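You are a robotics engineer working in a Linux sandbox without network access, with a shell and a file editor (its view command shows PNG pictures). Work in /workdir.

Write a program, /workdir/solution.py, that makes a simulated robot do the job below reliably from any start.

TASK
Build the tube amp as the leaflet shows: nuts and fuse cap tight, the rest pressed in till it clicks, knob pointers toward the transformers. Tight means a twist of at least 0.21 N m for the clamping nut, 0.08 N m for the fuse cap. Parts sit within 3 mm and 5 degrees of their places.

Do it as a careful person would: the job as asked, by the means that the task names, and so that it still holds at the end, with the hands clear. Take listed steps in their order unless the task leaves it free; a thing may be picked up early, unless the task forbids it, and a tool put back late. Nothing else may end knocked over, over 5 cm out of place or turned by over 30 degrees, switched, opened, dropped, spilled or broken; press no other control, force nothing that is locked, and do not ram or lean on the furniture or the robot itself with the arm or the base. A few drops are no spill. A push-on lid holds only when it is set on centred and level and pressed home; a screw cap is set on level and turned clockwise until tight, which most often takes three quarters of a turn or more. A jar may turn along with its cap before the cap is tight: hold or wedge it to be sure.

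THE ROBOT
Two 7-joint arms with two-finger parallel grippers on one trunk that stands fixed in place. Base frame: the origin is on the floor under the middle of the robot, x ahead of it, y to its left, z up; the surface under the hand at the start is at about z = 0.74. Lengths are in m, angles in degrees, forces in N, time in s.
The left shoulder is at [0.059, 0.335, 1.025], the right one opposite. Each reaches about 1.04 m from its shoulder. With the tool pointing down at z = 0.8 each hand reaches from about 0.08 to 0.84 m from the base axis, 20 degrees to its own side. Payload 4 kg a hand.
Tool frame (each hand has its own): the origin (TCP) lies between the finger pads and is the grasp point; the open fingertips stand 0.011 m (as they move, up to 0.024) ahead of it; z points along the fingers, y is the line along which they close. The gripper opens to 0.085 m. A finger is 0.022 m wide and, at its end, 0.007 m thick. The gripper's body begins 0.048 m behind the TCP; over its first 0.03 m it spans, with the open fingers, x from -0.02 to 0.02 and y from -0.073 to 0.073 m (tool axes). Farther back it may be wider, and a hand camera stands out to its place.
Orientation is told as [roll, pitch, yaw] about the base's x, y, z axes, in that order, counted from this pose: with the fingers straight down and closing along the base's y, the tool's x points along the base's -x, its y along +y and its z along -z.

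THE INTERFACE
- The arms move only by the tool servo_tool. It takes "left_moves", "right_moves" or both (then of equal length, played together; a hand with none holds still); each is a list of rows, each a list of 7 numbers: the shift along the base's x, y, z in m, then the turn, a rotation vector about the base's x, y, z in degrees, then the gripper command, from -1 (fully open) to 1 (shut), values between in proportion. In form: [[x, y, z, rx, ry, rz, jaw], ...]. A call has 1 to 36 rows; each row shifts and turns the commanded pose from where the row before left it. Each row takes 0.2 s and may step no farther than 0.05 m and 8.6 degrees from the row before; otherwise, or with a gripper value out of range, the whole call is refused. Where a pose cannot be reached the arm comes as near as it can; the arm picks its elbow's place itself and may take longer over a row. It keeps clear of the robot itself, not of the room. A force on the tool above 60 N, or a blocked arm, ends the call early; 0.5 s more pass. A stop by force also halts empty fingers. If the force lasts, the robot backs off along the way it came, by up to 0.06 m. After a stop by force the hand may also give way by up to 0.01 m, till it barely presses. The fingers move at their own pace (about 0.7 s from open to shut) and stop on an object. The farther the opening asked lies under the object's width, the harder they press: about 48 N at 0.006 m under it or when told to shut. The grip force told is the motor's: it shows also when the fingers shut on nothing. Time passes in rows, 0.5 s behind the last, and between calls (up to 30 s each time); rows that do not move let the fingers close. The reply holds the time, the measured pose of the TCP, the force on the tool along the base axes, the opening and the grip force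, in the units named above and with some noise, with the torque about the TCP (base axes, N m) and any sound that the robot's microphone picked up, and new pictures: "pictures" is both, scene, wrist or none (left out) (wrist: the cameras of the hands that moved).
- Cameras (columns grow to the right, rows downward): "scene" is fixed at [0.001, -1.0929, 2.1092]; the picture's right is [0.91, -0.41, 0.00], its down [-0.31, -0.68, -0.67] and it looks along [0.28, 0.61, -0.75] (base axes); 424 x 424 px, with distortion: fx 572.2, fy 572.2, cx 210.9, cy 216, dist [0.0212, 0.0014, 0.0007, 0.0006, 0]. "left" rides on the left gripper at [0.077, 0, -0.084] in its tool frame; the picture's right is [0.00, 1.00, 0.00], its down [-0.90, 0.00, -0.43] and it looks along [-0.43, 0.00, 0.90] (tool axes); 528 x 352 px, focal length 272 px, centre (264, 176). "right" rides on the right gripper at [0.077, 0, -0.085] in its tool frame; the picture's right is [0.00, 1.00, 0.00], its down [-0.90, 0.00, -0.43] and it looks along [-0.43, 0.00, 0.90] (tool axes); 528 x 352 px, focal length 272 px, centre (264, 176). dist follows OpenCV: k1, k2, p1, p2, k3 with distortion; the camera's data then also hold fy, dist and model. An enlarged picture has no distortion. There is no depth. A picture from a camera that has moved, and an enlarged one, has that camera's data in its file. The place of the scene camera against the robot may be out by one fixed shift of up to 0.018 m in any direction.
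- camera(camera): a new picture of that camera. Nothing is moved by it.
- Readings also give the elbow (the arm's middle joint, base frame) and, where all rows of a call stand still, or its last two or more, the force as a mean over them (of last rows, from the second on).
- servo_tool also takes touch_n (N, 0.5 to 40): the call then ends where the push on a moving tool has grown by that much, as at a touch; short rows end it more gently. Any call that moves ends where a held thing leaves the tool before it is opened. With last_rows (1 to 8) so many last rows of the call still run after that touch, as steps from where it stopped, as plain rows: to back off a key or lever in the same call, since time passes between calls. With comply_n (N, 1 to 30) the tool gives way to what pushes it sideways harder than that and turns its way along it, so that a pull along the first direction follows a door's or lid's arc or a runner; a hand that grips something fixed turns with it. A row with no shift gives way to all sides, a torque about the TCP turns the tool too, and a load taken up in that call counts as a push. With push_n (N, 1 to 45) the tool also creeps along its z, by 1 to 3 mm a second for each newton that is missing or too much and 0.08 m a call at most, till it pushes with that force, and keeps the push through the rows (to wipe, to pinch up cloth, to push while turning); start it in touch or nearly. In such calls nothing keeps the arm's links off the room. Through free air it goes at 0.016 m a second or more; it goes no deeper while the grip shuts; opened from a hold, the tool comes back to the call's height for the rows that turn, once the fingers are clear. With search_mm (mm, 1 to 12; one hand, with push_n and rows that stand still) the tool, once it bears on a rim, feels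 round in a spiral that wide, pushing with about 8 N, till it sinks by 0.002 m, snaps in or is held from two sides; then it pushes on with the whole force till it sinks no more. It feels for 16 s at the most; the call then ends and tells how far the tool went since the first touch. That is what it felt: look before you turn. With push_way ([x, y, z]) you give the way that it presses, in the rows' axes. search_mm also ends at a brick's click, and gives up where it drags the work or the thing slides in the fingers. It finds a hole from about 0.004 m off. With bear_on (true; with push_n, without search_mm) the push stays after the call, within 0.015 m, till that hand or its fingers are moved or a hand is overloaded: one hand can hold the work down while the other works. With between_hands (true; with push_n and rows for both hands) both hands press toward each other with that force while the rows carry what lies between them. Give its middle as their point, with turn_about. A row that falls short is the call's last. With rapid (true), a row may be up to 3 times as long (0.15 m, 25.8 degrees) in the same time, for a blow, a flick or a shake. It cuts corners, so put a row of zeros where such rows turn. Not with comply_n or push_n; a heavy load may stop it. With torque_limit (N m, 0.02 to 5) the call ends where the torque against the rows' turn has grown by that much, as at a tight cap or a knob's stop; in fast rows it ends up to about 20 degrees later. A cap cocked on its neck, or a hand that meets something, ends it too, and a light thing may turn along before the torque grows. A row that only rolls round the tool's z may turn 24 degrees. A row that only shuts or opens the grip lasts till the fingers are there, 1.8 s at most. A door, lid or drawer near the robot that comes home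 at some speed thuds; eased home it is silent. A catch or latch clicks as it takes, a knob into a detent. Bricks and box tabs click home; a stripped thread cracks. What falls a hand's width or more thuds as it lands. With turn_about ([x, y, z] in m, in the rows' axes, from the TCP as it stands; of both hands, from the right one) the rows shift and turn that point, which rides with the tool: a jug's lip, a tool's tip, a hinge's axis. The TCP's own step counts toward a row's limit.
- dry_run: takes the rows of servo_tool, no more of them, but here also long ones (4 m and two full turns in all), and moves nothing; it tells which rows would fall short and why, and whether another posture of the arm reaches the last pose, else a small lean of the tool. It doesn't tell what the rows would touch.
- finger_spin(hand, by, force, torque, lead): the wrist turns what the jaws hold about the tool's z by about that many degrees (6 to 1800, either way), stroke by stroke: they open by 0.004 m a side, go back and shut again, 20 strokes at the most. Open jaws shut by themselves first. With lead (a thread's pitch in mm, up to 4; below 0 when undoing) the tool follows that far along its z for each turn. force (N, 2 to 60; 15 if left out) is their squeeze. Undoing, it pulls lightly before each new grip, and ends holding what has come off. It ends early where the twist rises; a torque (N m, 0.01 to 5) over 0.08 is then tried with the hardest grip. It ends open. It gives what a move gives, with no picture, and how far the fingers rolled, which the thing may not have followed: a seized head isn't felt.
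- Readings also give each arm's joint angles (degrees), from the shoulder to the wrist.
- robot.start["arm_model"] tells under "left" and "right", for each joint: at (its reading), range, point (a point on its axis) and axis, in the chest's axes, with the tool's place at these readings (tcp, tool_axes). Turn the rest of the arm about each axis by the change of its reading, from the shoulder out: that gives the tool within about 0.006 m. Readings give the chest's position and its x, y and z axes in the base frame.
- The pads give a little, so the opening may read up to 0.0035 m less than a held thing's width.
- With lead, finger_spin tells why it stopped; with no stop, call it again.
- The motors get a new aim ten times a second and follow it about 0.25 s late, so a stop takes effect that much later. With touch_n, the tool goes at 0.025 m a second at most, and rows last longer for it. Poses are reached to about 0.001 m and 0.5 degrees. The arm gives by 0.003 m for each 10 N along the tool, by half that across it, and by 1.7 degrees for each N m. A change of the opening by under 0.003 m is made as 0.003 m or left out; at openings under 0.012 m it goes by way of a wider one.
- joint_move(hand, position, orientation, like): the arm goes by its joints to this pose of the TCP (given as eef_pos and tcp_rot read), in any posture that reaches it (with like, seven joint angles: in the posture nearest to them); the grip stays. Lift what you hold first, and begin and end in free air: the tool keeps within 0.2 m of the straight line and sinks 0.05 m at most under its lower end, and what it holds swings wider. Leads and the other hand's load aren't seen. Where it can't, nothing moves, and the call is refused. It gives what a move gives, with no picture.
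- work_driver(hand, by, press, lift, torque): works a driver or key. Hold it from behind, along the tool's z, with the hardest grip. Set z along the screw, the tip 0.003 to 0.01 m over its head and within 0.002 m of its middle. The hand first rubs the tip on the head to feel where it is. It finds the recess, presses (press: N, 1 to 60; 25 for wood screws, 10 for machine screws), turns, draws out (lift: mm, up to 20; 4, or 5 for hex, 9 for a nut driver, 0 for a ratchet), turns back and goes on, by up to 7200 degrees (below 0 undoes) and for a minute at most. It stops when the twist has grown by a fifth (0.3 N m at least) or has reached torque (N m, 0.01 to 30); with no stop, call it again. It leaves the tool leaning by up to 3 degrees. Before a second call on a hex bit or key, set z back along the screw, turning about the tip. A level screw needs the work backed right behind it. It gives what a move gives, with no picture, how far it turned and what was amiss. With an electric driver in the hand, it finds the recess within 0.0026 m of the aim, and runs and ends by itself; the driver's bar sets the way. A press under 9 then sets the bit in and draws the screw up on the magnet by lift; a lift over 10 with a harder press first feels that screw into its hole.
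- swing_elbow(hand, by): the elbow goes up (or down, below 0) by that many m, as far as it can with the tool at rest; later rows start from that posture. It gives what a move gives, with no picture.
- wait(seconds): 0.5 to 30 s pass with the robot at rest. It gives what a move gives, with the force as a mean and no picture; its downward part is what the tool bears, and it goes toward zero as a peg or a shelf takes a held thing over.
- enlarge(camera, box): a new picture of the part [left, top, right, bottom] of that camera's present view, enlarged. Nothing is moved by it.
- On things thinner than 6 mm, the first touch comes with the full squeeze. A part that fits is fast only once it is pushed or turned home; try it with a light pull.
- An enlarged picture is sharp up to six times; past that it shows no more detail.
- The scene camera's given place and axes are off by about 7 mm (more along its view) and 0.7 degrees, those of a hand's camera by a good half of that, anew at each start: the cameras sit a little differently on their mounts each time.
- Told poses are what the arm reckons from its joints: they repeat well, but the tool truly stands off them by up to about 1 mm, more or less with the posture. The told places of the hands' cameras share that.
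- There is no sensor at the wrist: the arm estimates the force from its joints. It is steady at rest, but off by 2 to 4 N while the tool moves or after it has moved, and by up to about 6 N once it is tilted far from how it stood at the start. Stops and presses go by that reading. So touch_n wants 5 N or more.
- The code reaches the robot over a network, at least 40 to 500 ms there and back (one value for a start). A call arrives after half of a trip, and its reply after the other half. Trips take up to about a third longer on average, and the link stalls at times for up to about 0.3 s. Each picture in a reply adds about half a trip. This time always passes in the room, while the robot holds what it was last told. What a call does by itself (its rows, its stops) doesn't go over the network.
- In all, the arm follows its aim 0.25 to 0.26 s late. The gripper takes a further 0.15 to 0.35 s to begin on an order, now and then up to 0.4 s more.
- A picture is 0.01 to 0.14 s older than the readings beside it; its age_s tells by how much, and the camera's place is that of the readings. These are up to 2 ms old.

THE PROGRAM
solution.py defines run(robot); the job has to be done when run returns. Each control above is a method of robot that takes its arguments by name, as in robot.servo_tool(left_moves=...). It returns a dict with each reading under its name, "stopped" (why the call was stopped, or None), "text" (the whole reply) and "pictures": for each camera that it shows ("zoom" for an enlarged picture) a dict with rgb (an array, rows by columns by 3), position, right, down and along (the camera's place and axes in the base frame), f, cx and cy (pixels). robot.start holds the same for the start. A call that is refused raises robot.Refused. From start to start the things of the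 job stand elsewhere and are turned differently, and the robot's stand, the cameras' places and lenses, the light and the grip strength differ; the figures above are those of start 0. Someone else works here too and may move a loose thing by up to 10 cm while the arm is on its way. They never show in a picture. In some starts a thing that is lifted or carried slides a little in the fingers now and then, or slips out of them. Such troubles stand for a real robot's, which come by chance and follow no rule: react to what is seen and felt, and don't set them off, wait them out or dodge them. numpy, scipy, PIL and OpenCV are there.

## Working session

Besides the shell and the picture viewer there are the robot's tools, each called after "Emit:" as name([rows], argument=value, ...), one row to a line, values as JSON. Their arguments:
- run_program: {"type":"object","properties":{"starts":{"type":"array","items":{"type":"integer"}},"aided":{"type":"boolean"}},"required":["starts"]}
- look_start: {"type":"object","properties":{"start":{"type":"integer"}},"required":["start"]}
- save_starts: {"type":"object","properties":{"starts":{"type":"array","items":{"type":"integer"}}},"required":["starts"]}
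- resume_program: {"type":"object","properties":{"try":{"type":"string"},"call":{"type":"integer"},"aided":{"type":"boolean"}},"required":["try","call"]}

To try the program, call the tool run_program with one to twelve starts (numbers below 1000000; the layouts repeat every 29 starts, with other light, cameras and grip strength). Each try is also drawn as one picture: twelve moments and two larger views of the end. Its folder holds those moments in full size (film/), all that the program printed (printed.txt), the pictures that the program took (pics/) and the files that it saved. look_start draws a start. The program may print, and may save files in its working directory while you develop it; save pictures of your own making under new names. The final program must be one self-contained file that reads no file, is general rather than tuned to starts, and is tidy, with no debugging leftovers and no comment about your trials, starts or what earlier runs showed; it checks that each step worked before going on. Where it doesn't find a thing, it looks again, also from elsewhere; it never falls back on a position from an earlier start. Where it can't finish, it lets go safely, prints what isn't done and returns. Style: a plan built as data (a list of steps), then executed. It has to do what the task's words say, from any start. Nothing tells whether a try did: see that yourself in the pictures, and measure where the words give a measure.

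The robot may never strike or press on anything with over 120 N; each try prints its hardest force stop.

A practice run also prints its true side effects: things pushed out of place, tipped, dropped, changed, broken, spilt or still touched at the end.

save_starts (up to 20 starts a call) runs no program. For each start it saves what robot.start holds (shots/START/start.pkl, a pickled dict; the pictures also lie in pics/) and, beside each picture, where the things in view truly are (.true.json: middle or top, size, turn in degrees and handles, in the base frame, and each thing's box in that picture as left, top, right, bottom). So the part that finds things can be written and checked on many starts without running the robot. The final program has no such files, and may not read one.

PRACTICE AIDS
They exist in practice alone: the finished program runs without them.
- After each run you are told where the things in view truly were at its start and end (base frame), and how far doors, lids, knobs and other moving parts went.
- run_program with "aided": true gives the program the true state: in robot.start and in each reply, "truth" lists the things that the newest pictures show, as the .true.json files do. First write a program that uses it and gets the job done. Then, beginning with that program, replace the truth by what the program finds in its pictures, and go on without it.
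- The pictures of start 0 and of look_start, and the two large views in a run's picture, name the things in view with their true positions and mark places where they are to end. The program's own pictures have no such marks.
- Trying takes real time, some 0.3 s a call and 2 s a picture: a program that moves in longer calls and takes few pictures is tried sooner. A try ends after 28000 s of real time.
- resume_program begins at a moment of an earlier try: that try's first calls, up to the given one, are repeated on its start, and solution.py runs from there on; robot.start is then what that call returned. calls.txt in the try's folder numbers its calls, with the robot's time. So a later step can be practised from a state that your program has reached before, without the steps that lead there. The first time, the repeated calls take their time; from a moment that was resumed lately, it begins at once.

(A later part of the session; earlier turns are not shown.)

```bash
cd /workdir && ls && ls src && wc -l src/* && cat build.py
```

```text
__pycache__
build.py
cal.pkl
collect1.py
dev.py
ex.py
labels.pkl
leaf.pkl
net
pics
runs
shots
sol.py
solution.py
src
src_015
start0
test1.py
tools
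00_head.py
10_geometry.py
20_hand.py
30_edges.py
40_parts.py
50_arm.py
55_spotter.py
60_finding.py
70_bench.py
75_lookout.py
80_planner.py
90_job.py
99_weights.py
    15 src/00_head.py
   233 src/10_geometry.py
    65 src/20_hand.py
   167 src/30_edges.py
   168 src/40_parts.py
   247 src/50_arm.py
   132 src/55_spotter.py
   133 src/60_finding.py
   184 src/70_bench.py
   294 src/75_lookout.py
   337 src/80_planner.py
   342 src/90_job.py
   904 src/99_weights.py
  3221 total
import glob,sys
out='\n\n'.join(open(f).read().rstrip('\n')+'\n' for f in sorted(glob.glob('/workdir/src/[0-9]*.py')))
open(sys.argv[1] if len(sys.argv)>1 else '/workdir/sol.py','w').write(out)
```

```bash
cd /workdir && cat src/00_head.py src/90_job.py
```

```text
"""Builds the tube amp as its leaflet shows, with two arms and their hand cameras."""
import base64
import contextlib
import functools
import io
import itertools
import re
import zlib
from dataclasses import dataclass, field, replace

import cv2
import numpy as np
from scipy import ndimage
from scipy.optimize import least_squares
from scipy.spatial.transform import Rotation
# ---------------------------------------------------------------- handling the parts

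ATTEMPTS = 12                               # handlings for one step, detours included
HOVER = 0.03                                # how high over a mounted part an empty hand comes and goes
LIGHT_PUSH = 11                             # in N, to ease a part over a rim
LIGHT_PULL = 13                             # in N, more than a part weighs and too little to tip the chassis
TOP_PUSHES = [48, 53, 53]                   # in N, with the fingertips on a part's top
SETBACKS = (Trouble, ValueError, cv2.error)     # a fit may break down on an odd picture


class Builder:
    """Carries out the steps of the plan."""

    def __init__(self, robot):
        self.bench = Bench(robot)
        self.lookout = Lookout(self.bench)
        self.held = None        # the kind of part that ought to be in the fingers
        self.focus = None       # where the part for the present step was last

    def prepare(self):
        self.lookout.find_chassis()
        for arm in self.bench.arms:
            self.lookout.calibrate(arm)
        self.lookout.find_leaflet()
        for _ in range(2):
            if max(map(self.bench.missing, KINDS)) > 0:
                self.lookout.survey_bench()

    def choose(self, step):
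        """The next move for a step, planned on a close look at a part for it."""
        bench, stuck = self.bench, []
        for _ in range(4):
            parts = [part for part in bench.loose
                     if part.kind is step.kind and not any(overlap(part, other) for other in stuck)]
            if not parts:
                self.lookout.seek(step.kind)
                stuck = []
                continue
            if self.focus is None:
                self.focus = max(parts, key=lambda part: part.trust).pose.p
            known = min(parts, key=lambda part: np.linalg.norm(part.pose.p - self.focus))
            part = self.lookout.inspect(known)
            if part is None:
                self.lookout.seek(step.kind, known.pose.p)
            elif move := Planner(bench, part, step).next_move():
                return move
            else:
                stuck.append(part)
        raise DeadEnd("none was found that can be taken")

    def approach(self, move):
        """Brings the hand before a part and looks once more; gives the tool pose at the part."""
        arm, part = move.arm, move.part
        self.bench.travel(arm, [backed(part.pose @ move.hold.tool, APPROACH)], move.posture)
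        arm.grip(move.opening)
        self.lookout.confirm(part, arm.photo(part.pose.p, 0.11))
        return part.pose @ move.hold.tool

    def nudge(self, move):
        """Strokes a part to its goal; a part that rolls goes half as far as the fingertips."""
        arm, stroke = move.arm, (move.goal.p - move.part.pose.p) * (1 + move.part.rolls)
        touch = self.approach(move)
        with self.bench.trying(touch):
            arm.slide(touch.shifted(8 * MM * Z), 0.01, rest=3)
            arm.lower(touch)
            arm.slide(Pose(arm.tool.p - 3 * MM * Z, touch.R), rest=2)
            arm.slide(arm.aim.shifted(stroke), 2 * MM, rest=5)
            move.part.pose = move.goal
            arm.slide(arm.aim.shifted(0.01 * Z), 1.5 * MM)
            arm.slide(touch.shifted(LIFT * Z))

    def take(self, move):
        arm, part, hold = move.arm, move.part, move.hold
        grasp = self.approach(move)
        with self.bench.trying(grasp):
            arm.slide(backed(grasp, 0.04), rest=2)
            if not arm.slide(grasp, rest=3, touch_n=10):
                arm.slide(backed(grasp, APPROACH), 0.01)
                raise Trouble("the fingers met something on their way")
            if part.kind is FUSE and abs(part.pose.z[2]) < 0.2:     # so thin that the fingers must touch down
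                arm.lower(grasp)
                arm.slide(arm.aim.shifted(1 * MM * Z), rest=2)
            missed = grasp.inner(arm.tool.p) * [1, 0, 1]
            arm.grip(0)
            arm.rest()
            if not -4.5 * MM < arm.opening - hold.width < 2.5 * MM:
                arm.grip(max(move.opening, arm.opening + 6 * MM))
                arm.slide(backed(grasp, APPROACH), 0.01)
                raise Trouble("the fingers did not close on it")
            self.bench.loose.remove(part)
            arm.load, arm.load_width = Part(part.kind, hold.tool.inverse().shifted(-missed)), arm.opening
            self.held = part.kind

    def lift(self, arm):
        grasp = arm.aim
        with self.bench.trying(grasp):
            if not arm.slide(grasp.shifted(0.025 * Z), 0.005, touch_n=LIGHT_PULL):
                arm.rest()
                arm.slide(grasp, 0.003, rest=3)
                self.let_go(arm, grasp @ arm.load.pose)
                raise Trouble("it does not come free")
            arm.slide(grasp.shifted(LIFT * Z))

    def bring(self, arm, goal):
        tool, rise = arm.carrying(goal), self.bench.rise(arm.load.kind, goal)
        self.bench.travel(arm, [tool.shifted(rise * Z), tool, backed(tool, RETREAT)])

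    def let_go(self, arm, pose):
        """Leaves the held part at that pose."""
        part = Part(self.held, pose, trust=1, support=0.5)
        self.bench.loose.append(part)
        self.held = arm.load = None
        arm.grip(arm.load_width + RELEASE + 0.5 * MM)
        arm.rest()
        arm.slide(backed(arm.aim, RETREAT), 0.01)
        return part

    def put_down(self, arm, goal):
        self.bring(arm, goal)
        arm.rest()
        if self.lookout.check_load(arm):
            arm.slide(arm.carrying(goal).shifted(0.012 * Z), rest=3)
        arm.lower(arm.carrying(goal), 1 * MM)
        self.let_go(arm, arm.tool @ arm.load.pose)

    def line_up(self, arm, step, spin):
        """Holds the part just over its socket; gives its seat as this arm sees it."""
        clear = (max(step.rim, step.peak) - step.height) * MM * Z
        planned = arm.carrying(self.bench.frame @ step.seat @ spin)
        arm.slide(planned.shifted(clear + 0.015 * Z), 0.012, rest=4)
        if not self.lookout.check_load(arm, pointer=step.kind is KNOB):
            raise Trouble("it cannot be made out in the fingers")
        seat = self.lookout.check_chassis(arm, step) @ step.seat @ spin
        tool = arm.carrying(seat)
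        hand = carried(hand_balls(round(arm.opening + RELEASE, 3)), tool.shifted(step.slack * MM * Z))
        if tool.turned(planned) > 20 or clearance(self.bench.fixtures(), hand) < -1.5 * MM:
            raise Trouble("it has shifted too far in the fingers")
        arm.slide(tool.shifted(clear + 3 * MM * Z), 0.005, rest=4)
        return seat

    def insert(self, arm, step, goal):
        """Lowers the held part into its socket, as far as the fingers can push it; gives the seat."""
        self.bring(arm, goal)
        for _ in range(2):
            seat = self.line_up(arm, step, Pose(R=self.bench.frame.R.T @ goal.R))
            home = arm.carrying(seat).p[2]
            caught = home + (step.rim - step.height - (1 if step.action == "screw" else 2)) * MM
            arm.lower(arm.carrying(seat))
            if arm.tool.p[2] > caught:
                arm.press(LIGHT_PUSH, caught - 2 * MM)
            if arm.tool.p[2] > caught:
                arm.search()
            if arm.tool.p[2] <= caught:
                break
        else:
            raise Trouble("it does not go into its place")
        if step.action == "press" and step.push and not self.all_clicked():
            arm.press(step.push, home - 2 * MM)
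        elif step.action == "lay" and arm.tool.p[2] > home + 1.5 * MM:
            arm.press(LIGHT_PUSH, home)
        return seat

    @staticmethod
    def tighten(arm, step, seat):
        """Screws the held part down, with some torque to spare; tells whether it got tight."""
        home, arm.load = arm.carrying(seat), None
        for spare in [1.5] * 5 + [1.2] * 2:
            if arm.screw(step.torque * spare):
                return True
            if arm.opening < arm.load_width:
                break
            arm.slide(Pose(np.append(home.p[:2], max(arm.tool.p[2], home.p[2])), axes(-Z, arm.tool.R[:, 0])),
                      rest=2)
        return False

    def all_clicked(self):
        """Whether the mounted parts and the present one were heard to click home, and not to pop out."""
        mounted = sum(part.kind in PRESSED for part in self.bench.mounted)
        return self.bench.heard("snap") - self.bench.heard("pop") > mounted

    def come_over(self, tools, opening):
        """Brings an empty hand, so wide open, above the best of these tool poses; gives arm and pose."""
        bench, obstacles, options = self.bench, self.bench.obstacles(), []
        for arm, tool in itertools.product(bench.arms, tools):
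            way = [tool.shifted(HOVER * Z), tool]
            start = arm.joints if arm is bench.active else PARKED
            posture, cost = bench.nearest(bench.postures(arm, way, bench.room(arm)), start)
            cost += angle(tool.z, -Z) / 2 + 2 * (arm is not bench.active)
            gap = min(clearance(obstacles, carried(arm.balls(), way[0])),
                      clearance(obstacles, carried(hand_balls(opening), tool.shifted(5 * MM * Z))))
            if posture is not None and gap > 3 * MM:
                options.append((cost, arm, way, posture))
        if not options:
            raise Trouble("there is no room to press it home")
        _, arm, way, posture = min(options, key=first)
        bench.travel(arm, way, posture)
        arm.grip(opening)
        return arm, way[1]

    def press_sides(self, part):
        """Takes a flat part by its faces where it stands, which sets it upright, and presses it down."""
        width = min(part.kind.widths) * MM
        middle = (fingertip(width) + 3 * MM) * Z
        arm, tool = self.come_over([part.pose @ Pose(middle, turn(Z, yaw) @ DOWN) for yaw in (-90, 90)],
                                   width + 12 * MM)
        arm.slide(tool.shifted(0.02 * Z), rest=3)
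        arm.lower(tool, 0)
        arm.grip(0)
        arm.rest()
        arm.press(GRIP_PUSH, tool.p[2] - 4 * MM)
        arm.grip(width + RELEASE)
        arm.rest()
        arm.slide(tool.shifted(HOVER * Z), 0.01)

    def press_top(self, part, pushes):
        """Presses on a part's top with the shut fingertips, till all parts have clicked."""
        top = part.pose.outer(part.kind.top * Z)
        arm, tool = self.come_over([touching(top, turn(Z, yaw) @ turn(Y, lean) @ DOWN)
                                    for yaw in range(0, 360, 30) for lean in (0, -15, 15)], 0)
        for force in pushes:
            arm.slide(tool.shifted(0.012 * Z), rest=3)
            arm.lower(tool)
            with contextlib.suppress(Trouble):
                arm.press(force, tool.p[2] - 5 * MM)
            if self.all_clicked():
                break
        arm.slide(tool.shifted(HOVER * Z))

    def click_home(self, part):
        """Presses a part home, and any others again if one was heard to pop out."""
        bench = self.bench
        if part.kind is LINK:
            self.press_sides(part)
        if not self.all_clicked():
            self.press_top(part, TOP_PUSHES)
        for other in sorted(bench.mounted, key=lambda other: np.linalg.norm(other.pose.p - part.pose.p)):
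            if other.kind in PRESSED and bench.heard("pop") and not self.all_clicked():
                self.press_top(other, TOP_PUSHES[:1])
        if not self.all_clicked():
            raise Trouble("it does not click")

    def fasten(self, arm, step, seat):
        """Leaves the held part in its socket, screwed tight or pressed home as the step says."""
        tight = step.action == "screw" and self.tighten(arm, step, seat)
        part = self.let_go(arm, seat)
        if step.action == "screw" and not tight:
            raise Trouble("it does not get tight")
        if step.action != "press":
            self.lookout.check_seat(arm, part)
        elif not self.all_clicked():
            self.lookout.check_seat(arm, part, (step.rim - step.height + 1) * MM)
            self.click_home(part)

    def handle(self, move, step):
        """Carries out a move; tells whether the step's part is then mounted."""
        arm, goal = move.arm, move.goal
        if not move.hold.width:
            self.nudge(move)
            return False
        self.take(move)
        if move.part.kind is step.kind:
            self.focus = goal.p
        at_goal = np.linalg.norm(move.part.pose.p - goal.p) < 8 * MM
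        on_thread = at_goal and move.final and step.action == "screw"
        if not on_thread:
            self.lift(arm)
        if not move.final:
            self.put_down(arm, goal)
            return False
        with self.bench.trying(arm.carrying(goal)):
            self.fasten(arm, step, goal if on_thread else self.insert(arm, step, goal))
        return True

    def clear_hand(self, step):
        """Gets the working hand out into the open, and empty."""
        bench, arm, room = self.bench, self.bench.active, 8 * MM
        if arm.load:
            with contextlib.suppress(Trouble):
                arm.rest()
        if self.held and not arm.load:
            below = Pose(np.append(arm.tool.p[:2], bench.frame.p[2] + PART_LEVEL))
            seat = bench.frame @ step.seat
            fallen = seat if np.linalg.norm((seat.p - below.p)[:2]) < 0.03 else below
            bench.loose.append(Part(self.held, fallen, trust=1, support=0.5))
            self.held, self.focus, room = None, fallen.p, 0.025
            arm.grip(arm.load_width + RELEASE)
        if clearance(bench.obstacles(), carried(arm.balls(), arm.tool)) < room:
            arm.slide(arm.tool.shifted(LIFT * Z), 0.01)
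        if arm.load:
            goal = Planner(bench, Part(self.held, arm.tool @ arm.load.pose), step).resting_place(arm)
            self.focus = goal.p
            self.put_down(arm, goal)

    def attempt(self, step):
        """Takes a step on from where it stands; tells whether it is then done."""
        if step.action == "press" and self.all_clicked():
            if self.held:
                self.let_go(self.bench.active, self.bench.frame @ step.seat)
            return True
        self.clear_hand(step)
        return self.handle(self.choose(step), step)

    def do(self, step):
        """Mounts one part, by as many handlings as that takes."""
        bench = self.bench
        bench.failed, self.focus = [], None
        for _ in range(ATTEMPTS):
            try:
                if self.attempt(step):
                    return bench.note_mounted(Part(step.kind, bench.frame @ step.seat))
            except SETBACKS as trouble:
                print(f"The {step.kind.name}: {trouble}.")
                if isinstance(trouble, DeadEnd):
                    break
        raise Trouble(f"the {step.kind.name} could not be mounted")

    def leave(self, step):
        """Sets down whatever is still held, and takes both hands away."""
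        bench = self.bench
        with contextlib.suppress(Trouble):
            if bench.active:
                self.clear_hand(step)
        for arm in bench.arms:
            with contextlib.suppress(Trouble):
                if arm.load:
                    arm.lower(arm.tool, 0.25)
                    self.let_go(arm, arm.tool @ arm.load.pose)
                bench.park(arm)


def run(robot):
    builder, steps = Builder(robot), list(PLAN)
    try:
        builder.prepare()
        while steps:
            builder.do(steps[0])
            print(f"Mounted a {steps.pop(0).kind.name}.")
    except SETBACKS as trouble:
        print(f"Stopped, as {trouble}. Not mounted: {', '.join(step.kind.name for step in steps)}.")
    else:
        print("The amp is built.")
    builder.leave(steps[0] if steps else PLAN[-1])
```

```bash
cd /workdir && cat src/50_arm.py src/40_parts.py
```

```text
# ---------------------------------------------------------------- the arms

JOINT_LIMITS = np.array([175, 126, 175, 145, 175, 117, 175])
UPPER_ARM, FOREARM, WRIST_TO_TCP, LINK_RADIUS = 0.4208, 0.3143, 0.3095, 0.07
SWIVELS = np.arange(-90, 91, 10)        # the elbow's way round, from straight up to the outside
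JOINT_GIVE, TOOL_GIVE = 1.05e-3, 0.3 * MM       # in rad per N m, and in m per N
STILL = np.zeros(6)
HALF_TURN = np.diag([-1.0, -1.0, 1.0])


def euler_zyz(matrices, sign):
    """The z-y-z angles of each rotation, with that sign for the middle one."""
    m = matrices * sign
    return np.degrees([np.arctan2(m[:, 1, 2], m[:, 0, 2]),
                       np.arccos(np.clip(matrices[:, 2, 2], -1, 1)) * sign,
                       np.arctan2(m[:, 2, 1], -m[:, 2, 0])]).T


class Linkage:
    """An arm's kinematics, good to about a centimetre: enough to choose postures by."""

    def __init__(self, shoulder, sign):
        self.shoulder, self.sign = shoulder, sign
        self.signs = np.array([-sign, 1, sign, 1, sign, 1, sign])

    def links(self, postures):
        """The elbow, the wrist and the tool's axes at each posture."""
        angles = np.radians(postures * self.signs)
        upper = Rotation.from_euler("ZYZ", angles[:, :3]).as_matrix()
        fore = upper @ Rotation.from_rotvec(np.outer(angles[:, 3], Y)).as_matrix()
        tool = fore @ Rotation.from_euler("ZYZ", angles[:, 4:]).as_matrix() @ HALF_TURN
        elbow = self.shoulder + UPPER_ARM * upper[:, :, 2]
        return elbow, elbow + FOREARM * fore[:, :, 2], tool

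    def tools(self, postures):
        _, wrists, tools = self.links(postures)
        return [Pose(wrist + WRIST_TO_TCP * tool[:, 2], tool) for wrist, tool in zip(wrists, tools)]

    def balls(self, postures):
        """The room that the upper arm and the forearm take up at each posture."""
        elbow, wrist, _ = self.links(postures)
        points = [self.shoulder + (elbow - self.shoulder) * k for k in (0.5, 0.75, 1)]
        points += [elbow + (wrist - elbow) * k for k in (0.25, 0.5, 0.75, 1)]
        return np.dstack([np.stack(points, 1), np.full((len(elbow), len(points)), LINK_RADIUS)])

    def rounded(self, tool):
        """A tool pose to the centimetre, rather toward the middle of the reach."""
        span = tool.p - WRIST_TO_TCP * tool.z - self.shoulder
        return Pose((tool.p - 0.035 * (span - 0.5 * unit(span))).round(2), tool.R)

    def postures(self, tool):
        """Joint angles for a tool pose, at each swivel, twice over; None if it is out of reach."""
        span = tool.p - WRIST_TO_TCP * tool.z - self.shoulder
        length = np.linalg.norm(span)
        if not 0.25 < length < UPPER_ARM + FOREARM - 0.006:
            return None
        up, outward, ahead = axes(span, Z).T
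        along = (UPPER_ARM ** 2 - FOREARM ** 2 + length ** 2) / (2 * length)
        swivel = np.radians(SWIVELS)[:, None]
        aside = np.cos(swivel) * up - np.sin(swivel) * outward * self.sign
        upper = (along * ahead + np.sqrt(UPPER_ARM ** 2 - along ** 2) * aside) / UPPER_ARM
        fore = (span - UPPER_ARM * upper) / FOREARM
        hinge = unit(np.cross(upper, fore))
        upper_axes, fore_axes = (np.stack([np.cross(hinge, z), hinge, z], 2) for z in (upper, fore))
        bend = np.full((len(SWIVELS), 1), angle(upper[0], fore[0]))
        wrist = euler_zyz(fore_axes.transpose(0, 2, 1) @ tool.R @ HALF_TURN, 1)
        branches = [np.hstack([euler_zyz(upper_axes, sign), bend, wrist]) for sign in (1, -1)]
        return np.vstack(branches) * self.signs

    @staticmethod
    def strain(postures):
        """A cost for each posture from postures(): near a limit, stretched, or with the elbow down."""
        margin = (JOINT_LIMITS - abs(postures)).min(1)
        cost = np.maximum(25 - margin, 0) ** 2 / 150 + np.maximum(30 - postures[:, 3], 0) / 10
        cost += np.tile((SWIVELS - 10) / 60, 2) ** 2 + np.maximum(15 - postures[:, 5], 0) / 20
        return np.where(margin > 4, cost, np.inf)

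    def give(self, posture):
        """How the tool yields to one newton along each base axis: a shift in m, a turn in rad."""
        here, *moved = self.tools(posture + np.eye(8, 7, -1))
        rates = np.array([[*np.degrees(tool.p - here.p), *turn_vector(tool.R @ here.R.T)] for tool in moved])
        return JOINT_GIVE * rates.T @ rates[:, :3] + TOOL_GIVE * np.eye(6, 3)


class Trouble(Exception):
    """Something did not go as it should."""


class Refusal(Trouble):
    """A move cannot be made."""


class DeadEnd(Trouble):
    """Nothing is left to try."""


class Arm:
    """One arm, with its gripper and its camera."""

    def __init__(self, robot, side):
        self.robot, self.side = robot, side
        self.sign = 1 if side == "left" else -1
        chest = np.array(robot.start["chest position"])
        self.linkage = Linkage(chest + [0.06, 0.33 * self.sign, 0], self.sign)
        self.mount = Pose()         # where the camera truly sits against its told place
        self.chassis = None         # where this arm sees the chassis
        self.jaw = -1.0
        self.load = None            # the part in the fingers, with its pose in the tool frame
        self.load_width = 0.0
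        self.sounds = []            # a snap as a part clicks home, a pop as it comes out
        self.read(robot.start)
        self.aim = self.tool

    def call(self, control, **arguments):
        """Uses one of the robot's controls, and notes what was heard meanwhile."""
        try:
            reply = getattr(self.robot, control)(**arguments)
        except self.robot.Refused as reason:
            raise Refusal(f"the {self.side} arm cannot do that: {reason}") from None
        self.sounds += re.findall("snap|pop", "".join(re.findall("heard:.*", reply["text"])))
        return reply

    def read(self, reply, may_stop=False):
        turned = Rotation.from_euler("xyz", reply[self.side + "_tcp_rot"], degrees=True)
        self.tool = Pose(reply[self.side + "_eef_pos"], turned.as_matrix() @ DOWN)
        self.joints = np.array(reply[self.side + "_joint angles"])
        self.opening = reply[self.side + "_width"]
        self.force = np.array(reply[self.side + "_force"])
        self.stopped = reply["stopped"]
        if self.stopped:
            self.aim = self.tool
        if self.load and self.opening < 2.5 * MM:
            self.load = None
            raise Trouble("it slipped out of the fingers")
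        if self.stopped and (not may_stop or "passed its limit" in self.stopped):
            raise Trouble(self.stopped)

    def balls(self):
        """The room that the hand and its load take up, in the tool frame."""
        spheres = hand_balls(round(self.opening, 3))
        if self.load is None:
            return spheres
        return np.vstack([spheres, carried(self.load.kind.skin, self.load.pose)])

    def carrying(self, pose):
        """The tool pose at which the load has that pose."""
        return pose @ self.load.pose.inverse()

    def rows(self, rows, **options):
        """Runs rows of shifts and turns; tells whether they ran out, or one of the options ended them."""
        rows = [[*map(float, row), self.jaw] for row in rows]
        for first in range(0, len(rows), 36):
            moves = {self.side + "_moves": rows[first:first + 36]}
            self.read(self.call("servo_tool", **moves, **options), may_stop=bool(options))
            if self.stopped:
                return False
        return True

    def slide(self, goal, step=0.02, rest=0, **options):
        """Moves the tool straight to goal and lets it rest for so many rows."""
        change = np.concatenate([goal.p - self.aim.p, turn_vector(goal.R @ self.aim.R.T)])
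        count = int(max(np.linalg.norm(change[:3]) / step, np.linalg.norm(change[3:]) / 7)) + 1
        self.aim = goal
        return self.rows([change / count] * count + [STILL] * rest, **options)

    def lower(self, goal, beyond=3 * MM):
        """Goes down to goal, or that much farther, till it touches; it starts at rest above it."""
        aside = (self.aim.p - self.tool.p) * [1, 1, 0]
        self.slide(goal.shifted(aside - beyond * Z), 0.004, rest=2, touch_n=7)

    def swing(self, goal, posture, splits=2):
        """Moves by the joints; a move that is refused is tried in halves."""
        angles = Rotation.from_matrix(goal.R @ DOWN).as_euler("xyz", degrees=True)
        try:
            reply = self.call("joint_move", hand=self.side, position=goal.p.tolist(),
                              orientation=angles.tolist(), like=posture.tolist())
        except Refusal:
            if not splits:
                raise
            halfway = (self.joints + posture) / 2
            self.swing(self.linkage.tools(halfway[None])[0], halfway, splits - 1)
            self.swing(goal, posture, splits - 1)
        else:
            self.aim = goal
            self.read(reply)

    def grip(self, opening):
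        self.jaw = float(np.clip(1 - 2 * opening / FULL_OPENING, -1, 1))
        self.rows([STILL])

    def rest(self):
        self.read(self.call("wait", seconds=0.5))

    def press(self, force, floor):
        """Bears straight down, harder and harder, till a click, that force or the height floor."""
        start, free, heard = self.aim, self.force[2], len(self.sounds)
        give, push = self.linkage.give(self.joints)[:, 2], 0

        def bear(newtons, rest):
            place = np.append(start.p[:2], self.tool.p[2]) - give[:3] * newtons
            self.slide(Pose(place, cv2.Rodrigues(-give[3:] * newtons)[0] @ start.R), 0.004, rest)

        for _ in range(10):
            push, before = min(push + 12, force), self.tool.p[2]
            bear(push, 2)
            push = max(push - (before - self.tool.p[2]) / give[2], self.force[2] - free - 3)
            if "snap" in self.sounds[heard:] or push > force - 1.5 or self.tool.p[2] < floor:
                break
        bear(0, 1)

    def search(self):
        """Feels round for the hole under the held part, then takes off the push that is left."""
        free, attitude = self.force, self.aim.R
        self.rows([STILL] * 5, push_n=10, search_mm=4, push_way=[0, 0, -1])
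        for _ in range(6):
            felt = self.force - free
            if np.linalg.norm(felt) < 3.5:
                break
            ease = self.linkage.give(self.joints)[:3] @ felt
            self.rows([np.append(ease / 3, [0, 0, 0])] * 3 + [STILL] * 2)
        self.aim = Pose(self.tool.p, self.aim.R)
        self.slide(Pose(self.tool.p, attitude), rest=1)

    def screw(self, torque):
        """Turns what is between the fingers clockwise for a while; tells whether it took that torque."""
        self.read(self.call("finger_spin", hand=self.side, by=1440, force=25, torque=torque, lead=1), True)
        self.aim, self.jaw = self.tool, 1 - 2 * self.opening / FULL_OPENING
        return "rose to the torque" in (self.stopped or "")

    def sees(self, target, radius=0.0):
        """Whether a level disc round target is in the camera's view, clear of the fingers."""
        points = self.tool.inner(target + radius * np.array([X, Y, -X, -Y]))
        local = (CAMERA @ self.mount).inner(points)
        inside = (FOCAL * abs(local[:, :2]) < PICTURE / 2 * local[:, 2:]).all()
        return inside and not hand_shadow(self.opening).hides(points, CAMERA.p).any()

    def photo(self, target=None, span=None):
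        """A picture; with a target, enlarged so that its height takes in span there."""
        if target is None:
            data = self.call("camera", camera=self.side)["pictures"][self.side]
        else:
            local = (self.tool @ CAMERA @ self.mount).inner(target)
            half = np.clip(FOCAL * span / 2 / local[2] / PICTURE[1], 1 / 12, 0.5) * PICTURE
            centre = np.clip(PICTURE / 2 + FOCAL * local[:2] / local[2], half, PICTURE - half)
            box = np.rint([*(centre - half), *(centre + half)]).astype(int).tolist()
            data = self.call("enlarge", camera=self.side, box=box)["pictures"]["zoom"]
        return Picture(data, self.side, self.tool, self.opening, self.mount, target)
# ---------------------------------------------------------------- the parts and the bench

def solids(*shapes):
    return Group((shape, Pose()) for shape in shapes)


def cylinder(radius, low, high, make=Lathe):
    return make((0, low), (radius, low), (radius, high), (0, high))


def place(x, y, z=0.0):
    """A pose at a point given in mm."""
    return Pose(np.array([x, y, z]) * MM)


@dataclass(eq=False)
class Kind:
    """A kind of part. Its frame lies in its middle, with z up when it is mounted."""
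    name: str
    widths: tuple           # across the faces that the fingers take, in mm: along y, then along x
    waist: tuple            # from where to where along z those faces run, in mm
    body: object
    look: object = None     # what a camera sees of it, where that is not its body
    symmetry: int = 0       # how many turns about z look alike; 0 for a round part

    def __post_init__(self):
        self.look = self.look or self.body
        points = self.body.outline(X, 6 * MM)[0]
        self.skin = np.column_stack([points, np.zeros(len(points))])
        self.bottom, self.top = points[:, 2].min(), points[:, 2].max()


TRANSFORMER = Kind("ring transformer", (53.6,), (-8.8, 8.8), Lathe(
    (8.7, 0), (8.7, -10.3), (10.8, -13.2), (22.8, -13.2), (26.8, -8.8), (26.8, -5), (26.8, 5),
    (26.8, 8.8), (22.8, 13.2), (10.8, 13.2), (8.7, 10.3), (8.7, 0)))
FUSE = Kind("fuse", (6,), (-16, 16), Lathe((0, -16), (3, -16), (3, -10.2), (3, 10.2), (3, 16), (0, 16)))
NUT = Kind("clamping nut", (29.4,), (-7.9, 6.9), Lathe(
    (3.1, 0), (3.1, -7.9), (13.4, -7.9), (13.4, -3.8), (14.7, -2.6), (14.7, 6.9), (13.9, 7.9),
    (3.1, 7.9), (3.1, 0)))
CAP = Kind("fuse cap", (24.6,), (-12.9, 11), Lathe(
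    (0, 6), (6.9, 6), (6.9, -12.9), (12.3, -12.9), (12.3, 11), (10.8, 13), (0, 13)))
CAPACITOR = Kind("can capacitor", (27.8,), (-23, 23), Lathe(
    (0, -24), (12.9, -24), (13.9, -23.2), (13.9, -10.4), (13.9, 23.1), (12.9, 23.9), (11.4, 23.9),
    (0, 23.9)))
JEWEL = Kind("lamp jewel", (15.8,), (-8, 2.4), Lathe(
    (0, 0.5), (4.3, 0.5), (4.3, -8), (7.9, -8), (7.9, 2.4), (6.6, 5.5), (4.3, 7.5), (0, 8.2)))
LINK_PIN = Lathe((0, -13.8), (1.4, -13.2), (2, -11.8), (2, -2), (0, -2))
LINK = Kind("bridging link", (30, 12), (-3, 14.7), Group(
    [(Box((-5.9, -14.5, -2.8), (5.9, 14.5, 14.7)), Pose())]
    + [(LINK_PIN, place(0, y)) for y in (-9.5, 9.5)]), symmetry=2)
KNOB_BODY = Lathe((0, 2), (3.1, 2), (3.1, -9.9), (13.6, -9.9), (13.6, 7.7), (11.7, 10), (0, 10))
POINTER = Box((0.2, -1.15, 9.5), (11.7, 1.15, 10.1))
KNOB = Kind("pointer knob", (27.2,), (-9.9, 7.7), KNOB_BODY, solids(KNOB_BODY, POINTER), symmetry=1)
SMALL_TUBE = Kind(
    "small tube", (20.6,), (-20, 18),
    Lathe((0, -27), (6, -27), (6, -20), (10.3, -20), (10.3, 18), (5.3, 25.2), (0, 27)),
    solids(Glass((5, -19.4), (10.1, -19.4), (10.1, 18), (8, 22.2), (5.4, 25), (0, 27.2)),
           Lathe((0, -8.3), (7.5, -8.2), (6.2, -7.8), (6.2, 10.2), (7.5, 10.6), (0, 10.7)),
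           Lathe((0, 18), (10, 18), (5.3, 25.1), (0, 25.2)), cylinder(5.7, -26.3, -19.9, Glass)))
SHIELD = Kind("tube shield", (27.6,), (-29, 29), Lathe(
    (5, 28.4), (12.6, 28.4), (12.6, -29.3), (13.8, -29.3), (13.8, 29.3), (5, 29.3), (5, 28.4)))
POWER_TUBE = Kind(
    "power tube", (29,), (-31, 31),
    Lathe((0, -41.5), (9.3, -41.5), (9.3, -31.5), (14.9, -31.5), (14.9, -14.7), (14.5, -14),
          (14.5, 31.3), (10.7, 38.6), (4.2, 41.4), (0, 41.6)),
    solids(Glass((14.4, -14.5), (14.4, 31.3), (10.7, 38.6), (4.2, 41.4), (0, 41.7)),
           cylinder(14.8, -31.4, -14.6), cylinder(8.7, -40.8, -31.6, Glass),
           Lathe((0, -5), (11, -4.9), (8.7, -4.5), (8.7, 24.4), (11, 24.8), (0, 24.9)),
           Lathe((0, 31.3), (14.2, 31.3), (10.7, 38.5), (0, 38.6))))
RECTIFIER = Kind(
    "rectifier tube", (38.2,), (2, 19),
    Lathe((0, -48), (9.3, -48), (9.3, -38), (14.9, -38), (14.9, -21.3), (14.1, -20.5), (19.1, 10.5),
          (15.8, 26.8), (9.8, 45), (4.4, 47.8), (0, 48)),
    solids(Glass((14, -21), (19.1, 10.5), (15.8, 26.8), (9.8, 45), (4.4, 47.8), (0, 48.1)),
           cylinder(14.8, -38.1, -21.3), cylinder(8.7, -47.4, -38.2, Glass),
           Lathe((0, -2.5), (11.9, -2.4), (9.4, -2), (9.4, 22), (11.9, 22.4), (0, 22.5)),
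           Lathe((0, 37), (10, 37), (6.7, 45.3), (0, 45.4))))
KINDS = [TRANSFORMER, FUSE, NUT, CAP, CAPACITOR, JEWEL, LINK, KNOB, SMALL_TUBE, SHIELD, POWER_TUBE,
         RECTIFIER]
REVERSIBLE = [TRANSFORMER, FUSE]        # alike at both ends
SLENDER = [FUSE, CAPACITOR, LINK, SMALL_TUBE, SHIELD, POWER_TUBE, RECTIFIER]


def socket(radius, height, bore, disc):
    return Lathe((0, -0.6), (radius, -0.1), (radius, height), (bore, height), (bore, -0.3),
                 (disc, -0.3), (0, -0.3))


def pair(x, y):
    return [place(x, y), place(x, -y)]


# The chassis frame lies in the middle of its top plate: x toward the transformers, y to the left.
STUDS, CAN_RINGS, OCTALS = pair(50, 105), pair(56, 45), pair(-4, 66)
NOVALS, SHAFTS = pair(-56, 47), pair(-54, 112)
HOLDER, MIDDLE_OCTAL, LAMP_POST, LINK_JACK = place(60, 0), place(-2, 0), place(-60, 0), place(-6, -116)
CHASSIS = Group(
    [(shape, pose) for shape, poses in [
        (Lathe((0, 0), (8.2, 0), (8.2, 11.7), (2.9, 16.3), (2.9, 36.6), (0, 36.6)), STUDS),
        (socket(17.2, 9.8, 15.4, 10.3), CAN_RINGS),
        (socket(16.3, 10.4, 11.1, 7.1), OCTALS + [MIDDLE_OCTAL]),
        (socket(10.9, 6.9, 6.6, 4.7), NOVALS),
        (Lathe((0, 0), (6.8, 0), (6.8, 16.9), (3.4, 16.9), (3.4, 1), (0, 1)), [HOLDER]),
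        (cylinder(2.9, 0, 11.6), SHAFTS),
        (cylinder(4.2, 0, 7.2), [LAMP_POST]),
        (Box((-7.3, -16.8, 0), (7.3, 16.8, 11.6)), [LINK_JACK]),
        (cylinder(2.3, 11.5, 11.7), [LINK_JACK @ hole for hole in pair(0, 9.5)]),
        (Box((-82, -136.9, -2), (82, 136.9, 0)), [Pose()]),
        (Box((-89.4, -144.2, -45), (89.4, 144.2, -2)), [Pose()])] for pose in poses])
MAT_LEVEL, TABLE_LEVEL = -48 * MM, -60 * MM
FLOORS = solids(Box((-190, -360, -60), (130, 360, -48)), Box((-240, -900, -100), (600, 900, -60)))
FITTINGS = solids(                                          # racks and cleats on the mat
    Box((0, 174.6, -48), (30, 349.2, -36.3)), Box((69, 174.6, -48), (111, 349.2, -36.3)),
    Box((3, -250, -48), (27, -200, -36.3)),
    Box((-103, -45, -48), (103, 45, -40)), Box((-30, -158, -48), (30, 158, -40)))
SURROUNDINGS = solids(                                      # the walls, and other work
    Box((-900, 575, -100), (600, 700, 1200)), Box((440, -900, -100), (600, 700, 1200)),
    Box((-240, -900, -60), (440, -560, 100)))
CLOTH = Group([(Lathe((0, -60), (64, -60), (50, -15), (0, -15)), place(97, -440)),
               (cylinder(22, -60, -30), place(178, -478))])

# The leaflet's frame lies in the middle of its lower edge, with z up the sheet and x into it.
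LEAFLET_LEAN = turn(Y, 30)
LEAFLET = Box((0, -210, 5), (1, 210, 302))
LEAFLET_LINES = solids(LEAFLET, *(Box((0, y, z), (0.1, y + 100.5, z + 87))
                                  for y in (-201, -100.5, 0, 100.5) for z in (12, 99, 186)))
LEAFLET_STAND = Box((0, -213, 0), (120, 213, 305))


# ---------------------------------------------------------------- the plan

GRIP_PUSH = 35              # in N, about the most that the fingers pass on to a part between them


@dataclass
class Step:
    """One part to mount. Heights are in mm above the plate."""
    kind: Kind
    socket: Pose
    action: str             # lay, press or screw
    height: float           # of the mounted part's underside
    rim: float              # of the edge on which it may catch on its way there
    peak: float = 0.0       # of anything taller that it has to pass over
    torque: float = 0.0     # that counts as tight, in N m
    slack: float = 0.0      # how far above its seat the fingers may have to let go
    push: float = GRIP_PUSH     # as it is put in; less for parts that would turn or tip in the fingers

    @property
    def seat(self):
        return self.socket.shifted(Z * (self.height * MM - self.kind.bottom))


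PLAN = [
    Step(FUSE, HOLDER, "lay", 0, 16.9, slack=7),
    *(Step(TRANSFORMER, stud, "lay", 0, 11.7, peak=36.6) for stud in STUDS),
    Step(CAP, HOLDER, "screw", 10.1, 16.9, peak=32, torque=0.08),
    *(Step(NUT, stud, "screw", 26.1, 36.6, torque=0.21) for stud in STUDS),
    *(Step(CAPACITOR, ring, "press", 0, 9.8, push=12) for ring in CAN_RINGS),
    Step(JEWEL, LAMP_POST, "press", 0, 7.2, slack=3.5, push=0),
    Step(LINK, LINK_JACK, "press", 0.8, 11.6, push=0),
    *(Step(KNOB, shaft, "press", 2.1, 11.6, push=12) for shaft in SHAFTS),
    *(Step(SMALL_TUBE, noval, "press", 1, 6.9) for noval in NOVALS),
    *(Step(SHIELD, noval, "press", 0, 6.9, peak=55) for noval in NOVALS),
    *(Step(POWER_TUBE, octal, "press", 1.2, 10.4) for octal in OCTALS),
    Step(RECTIFIER, MIDDLE_OCTAL, "press", 0.9, 10.4),
]
NEEDED = [step.kind for step in PLAN]
PRESSED = [step.kind for step in PLAN if step.action == "press"]
```

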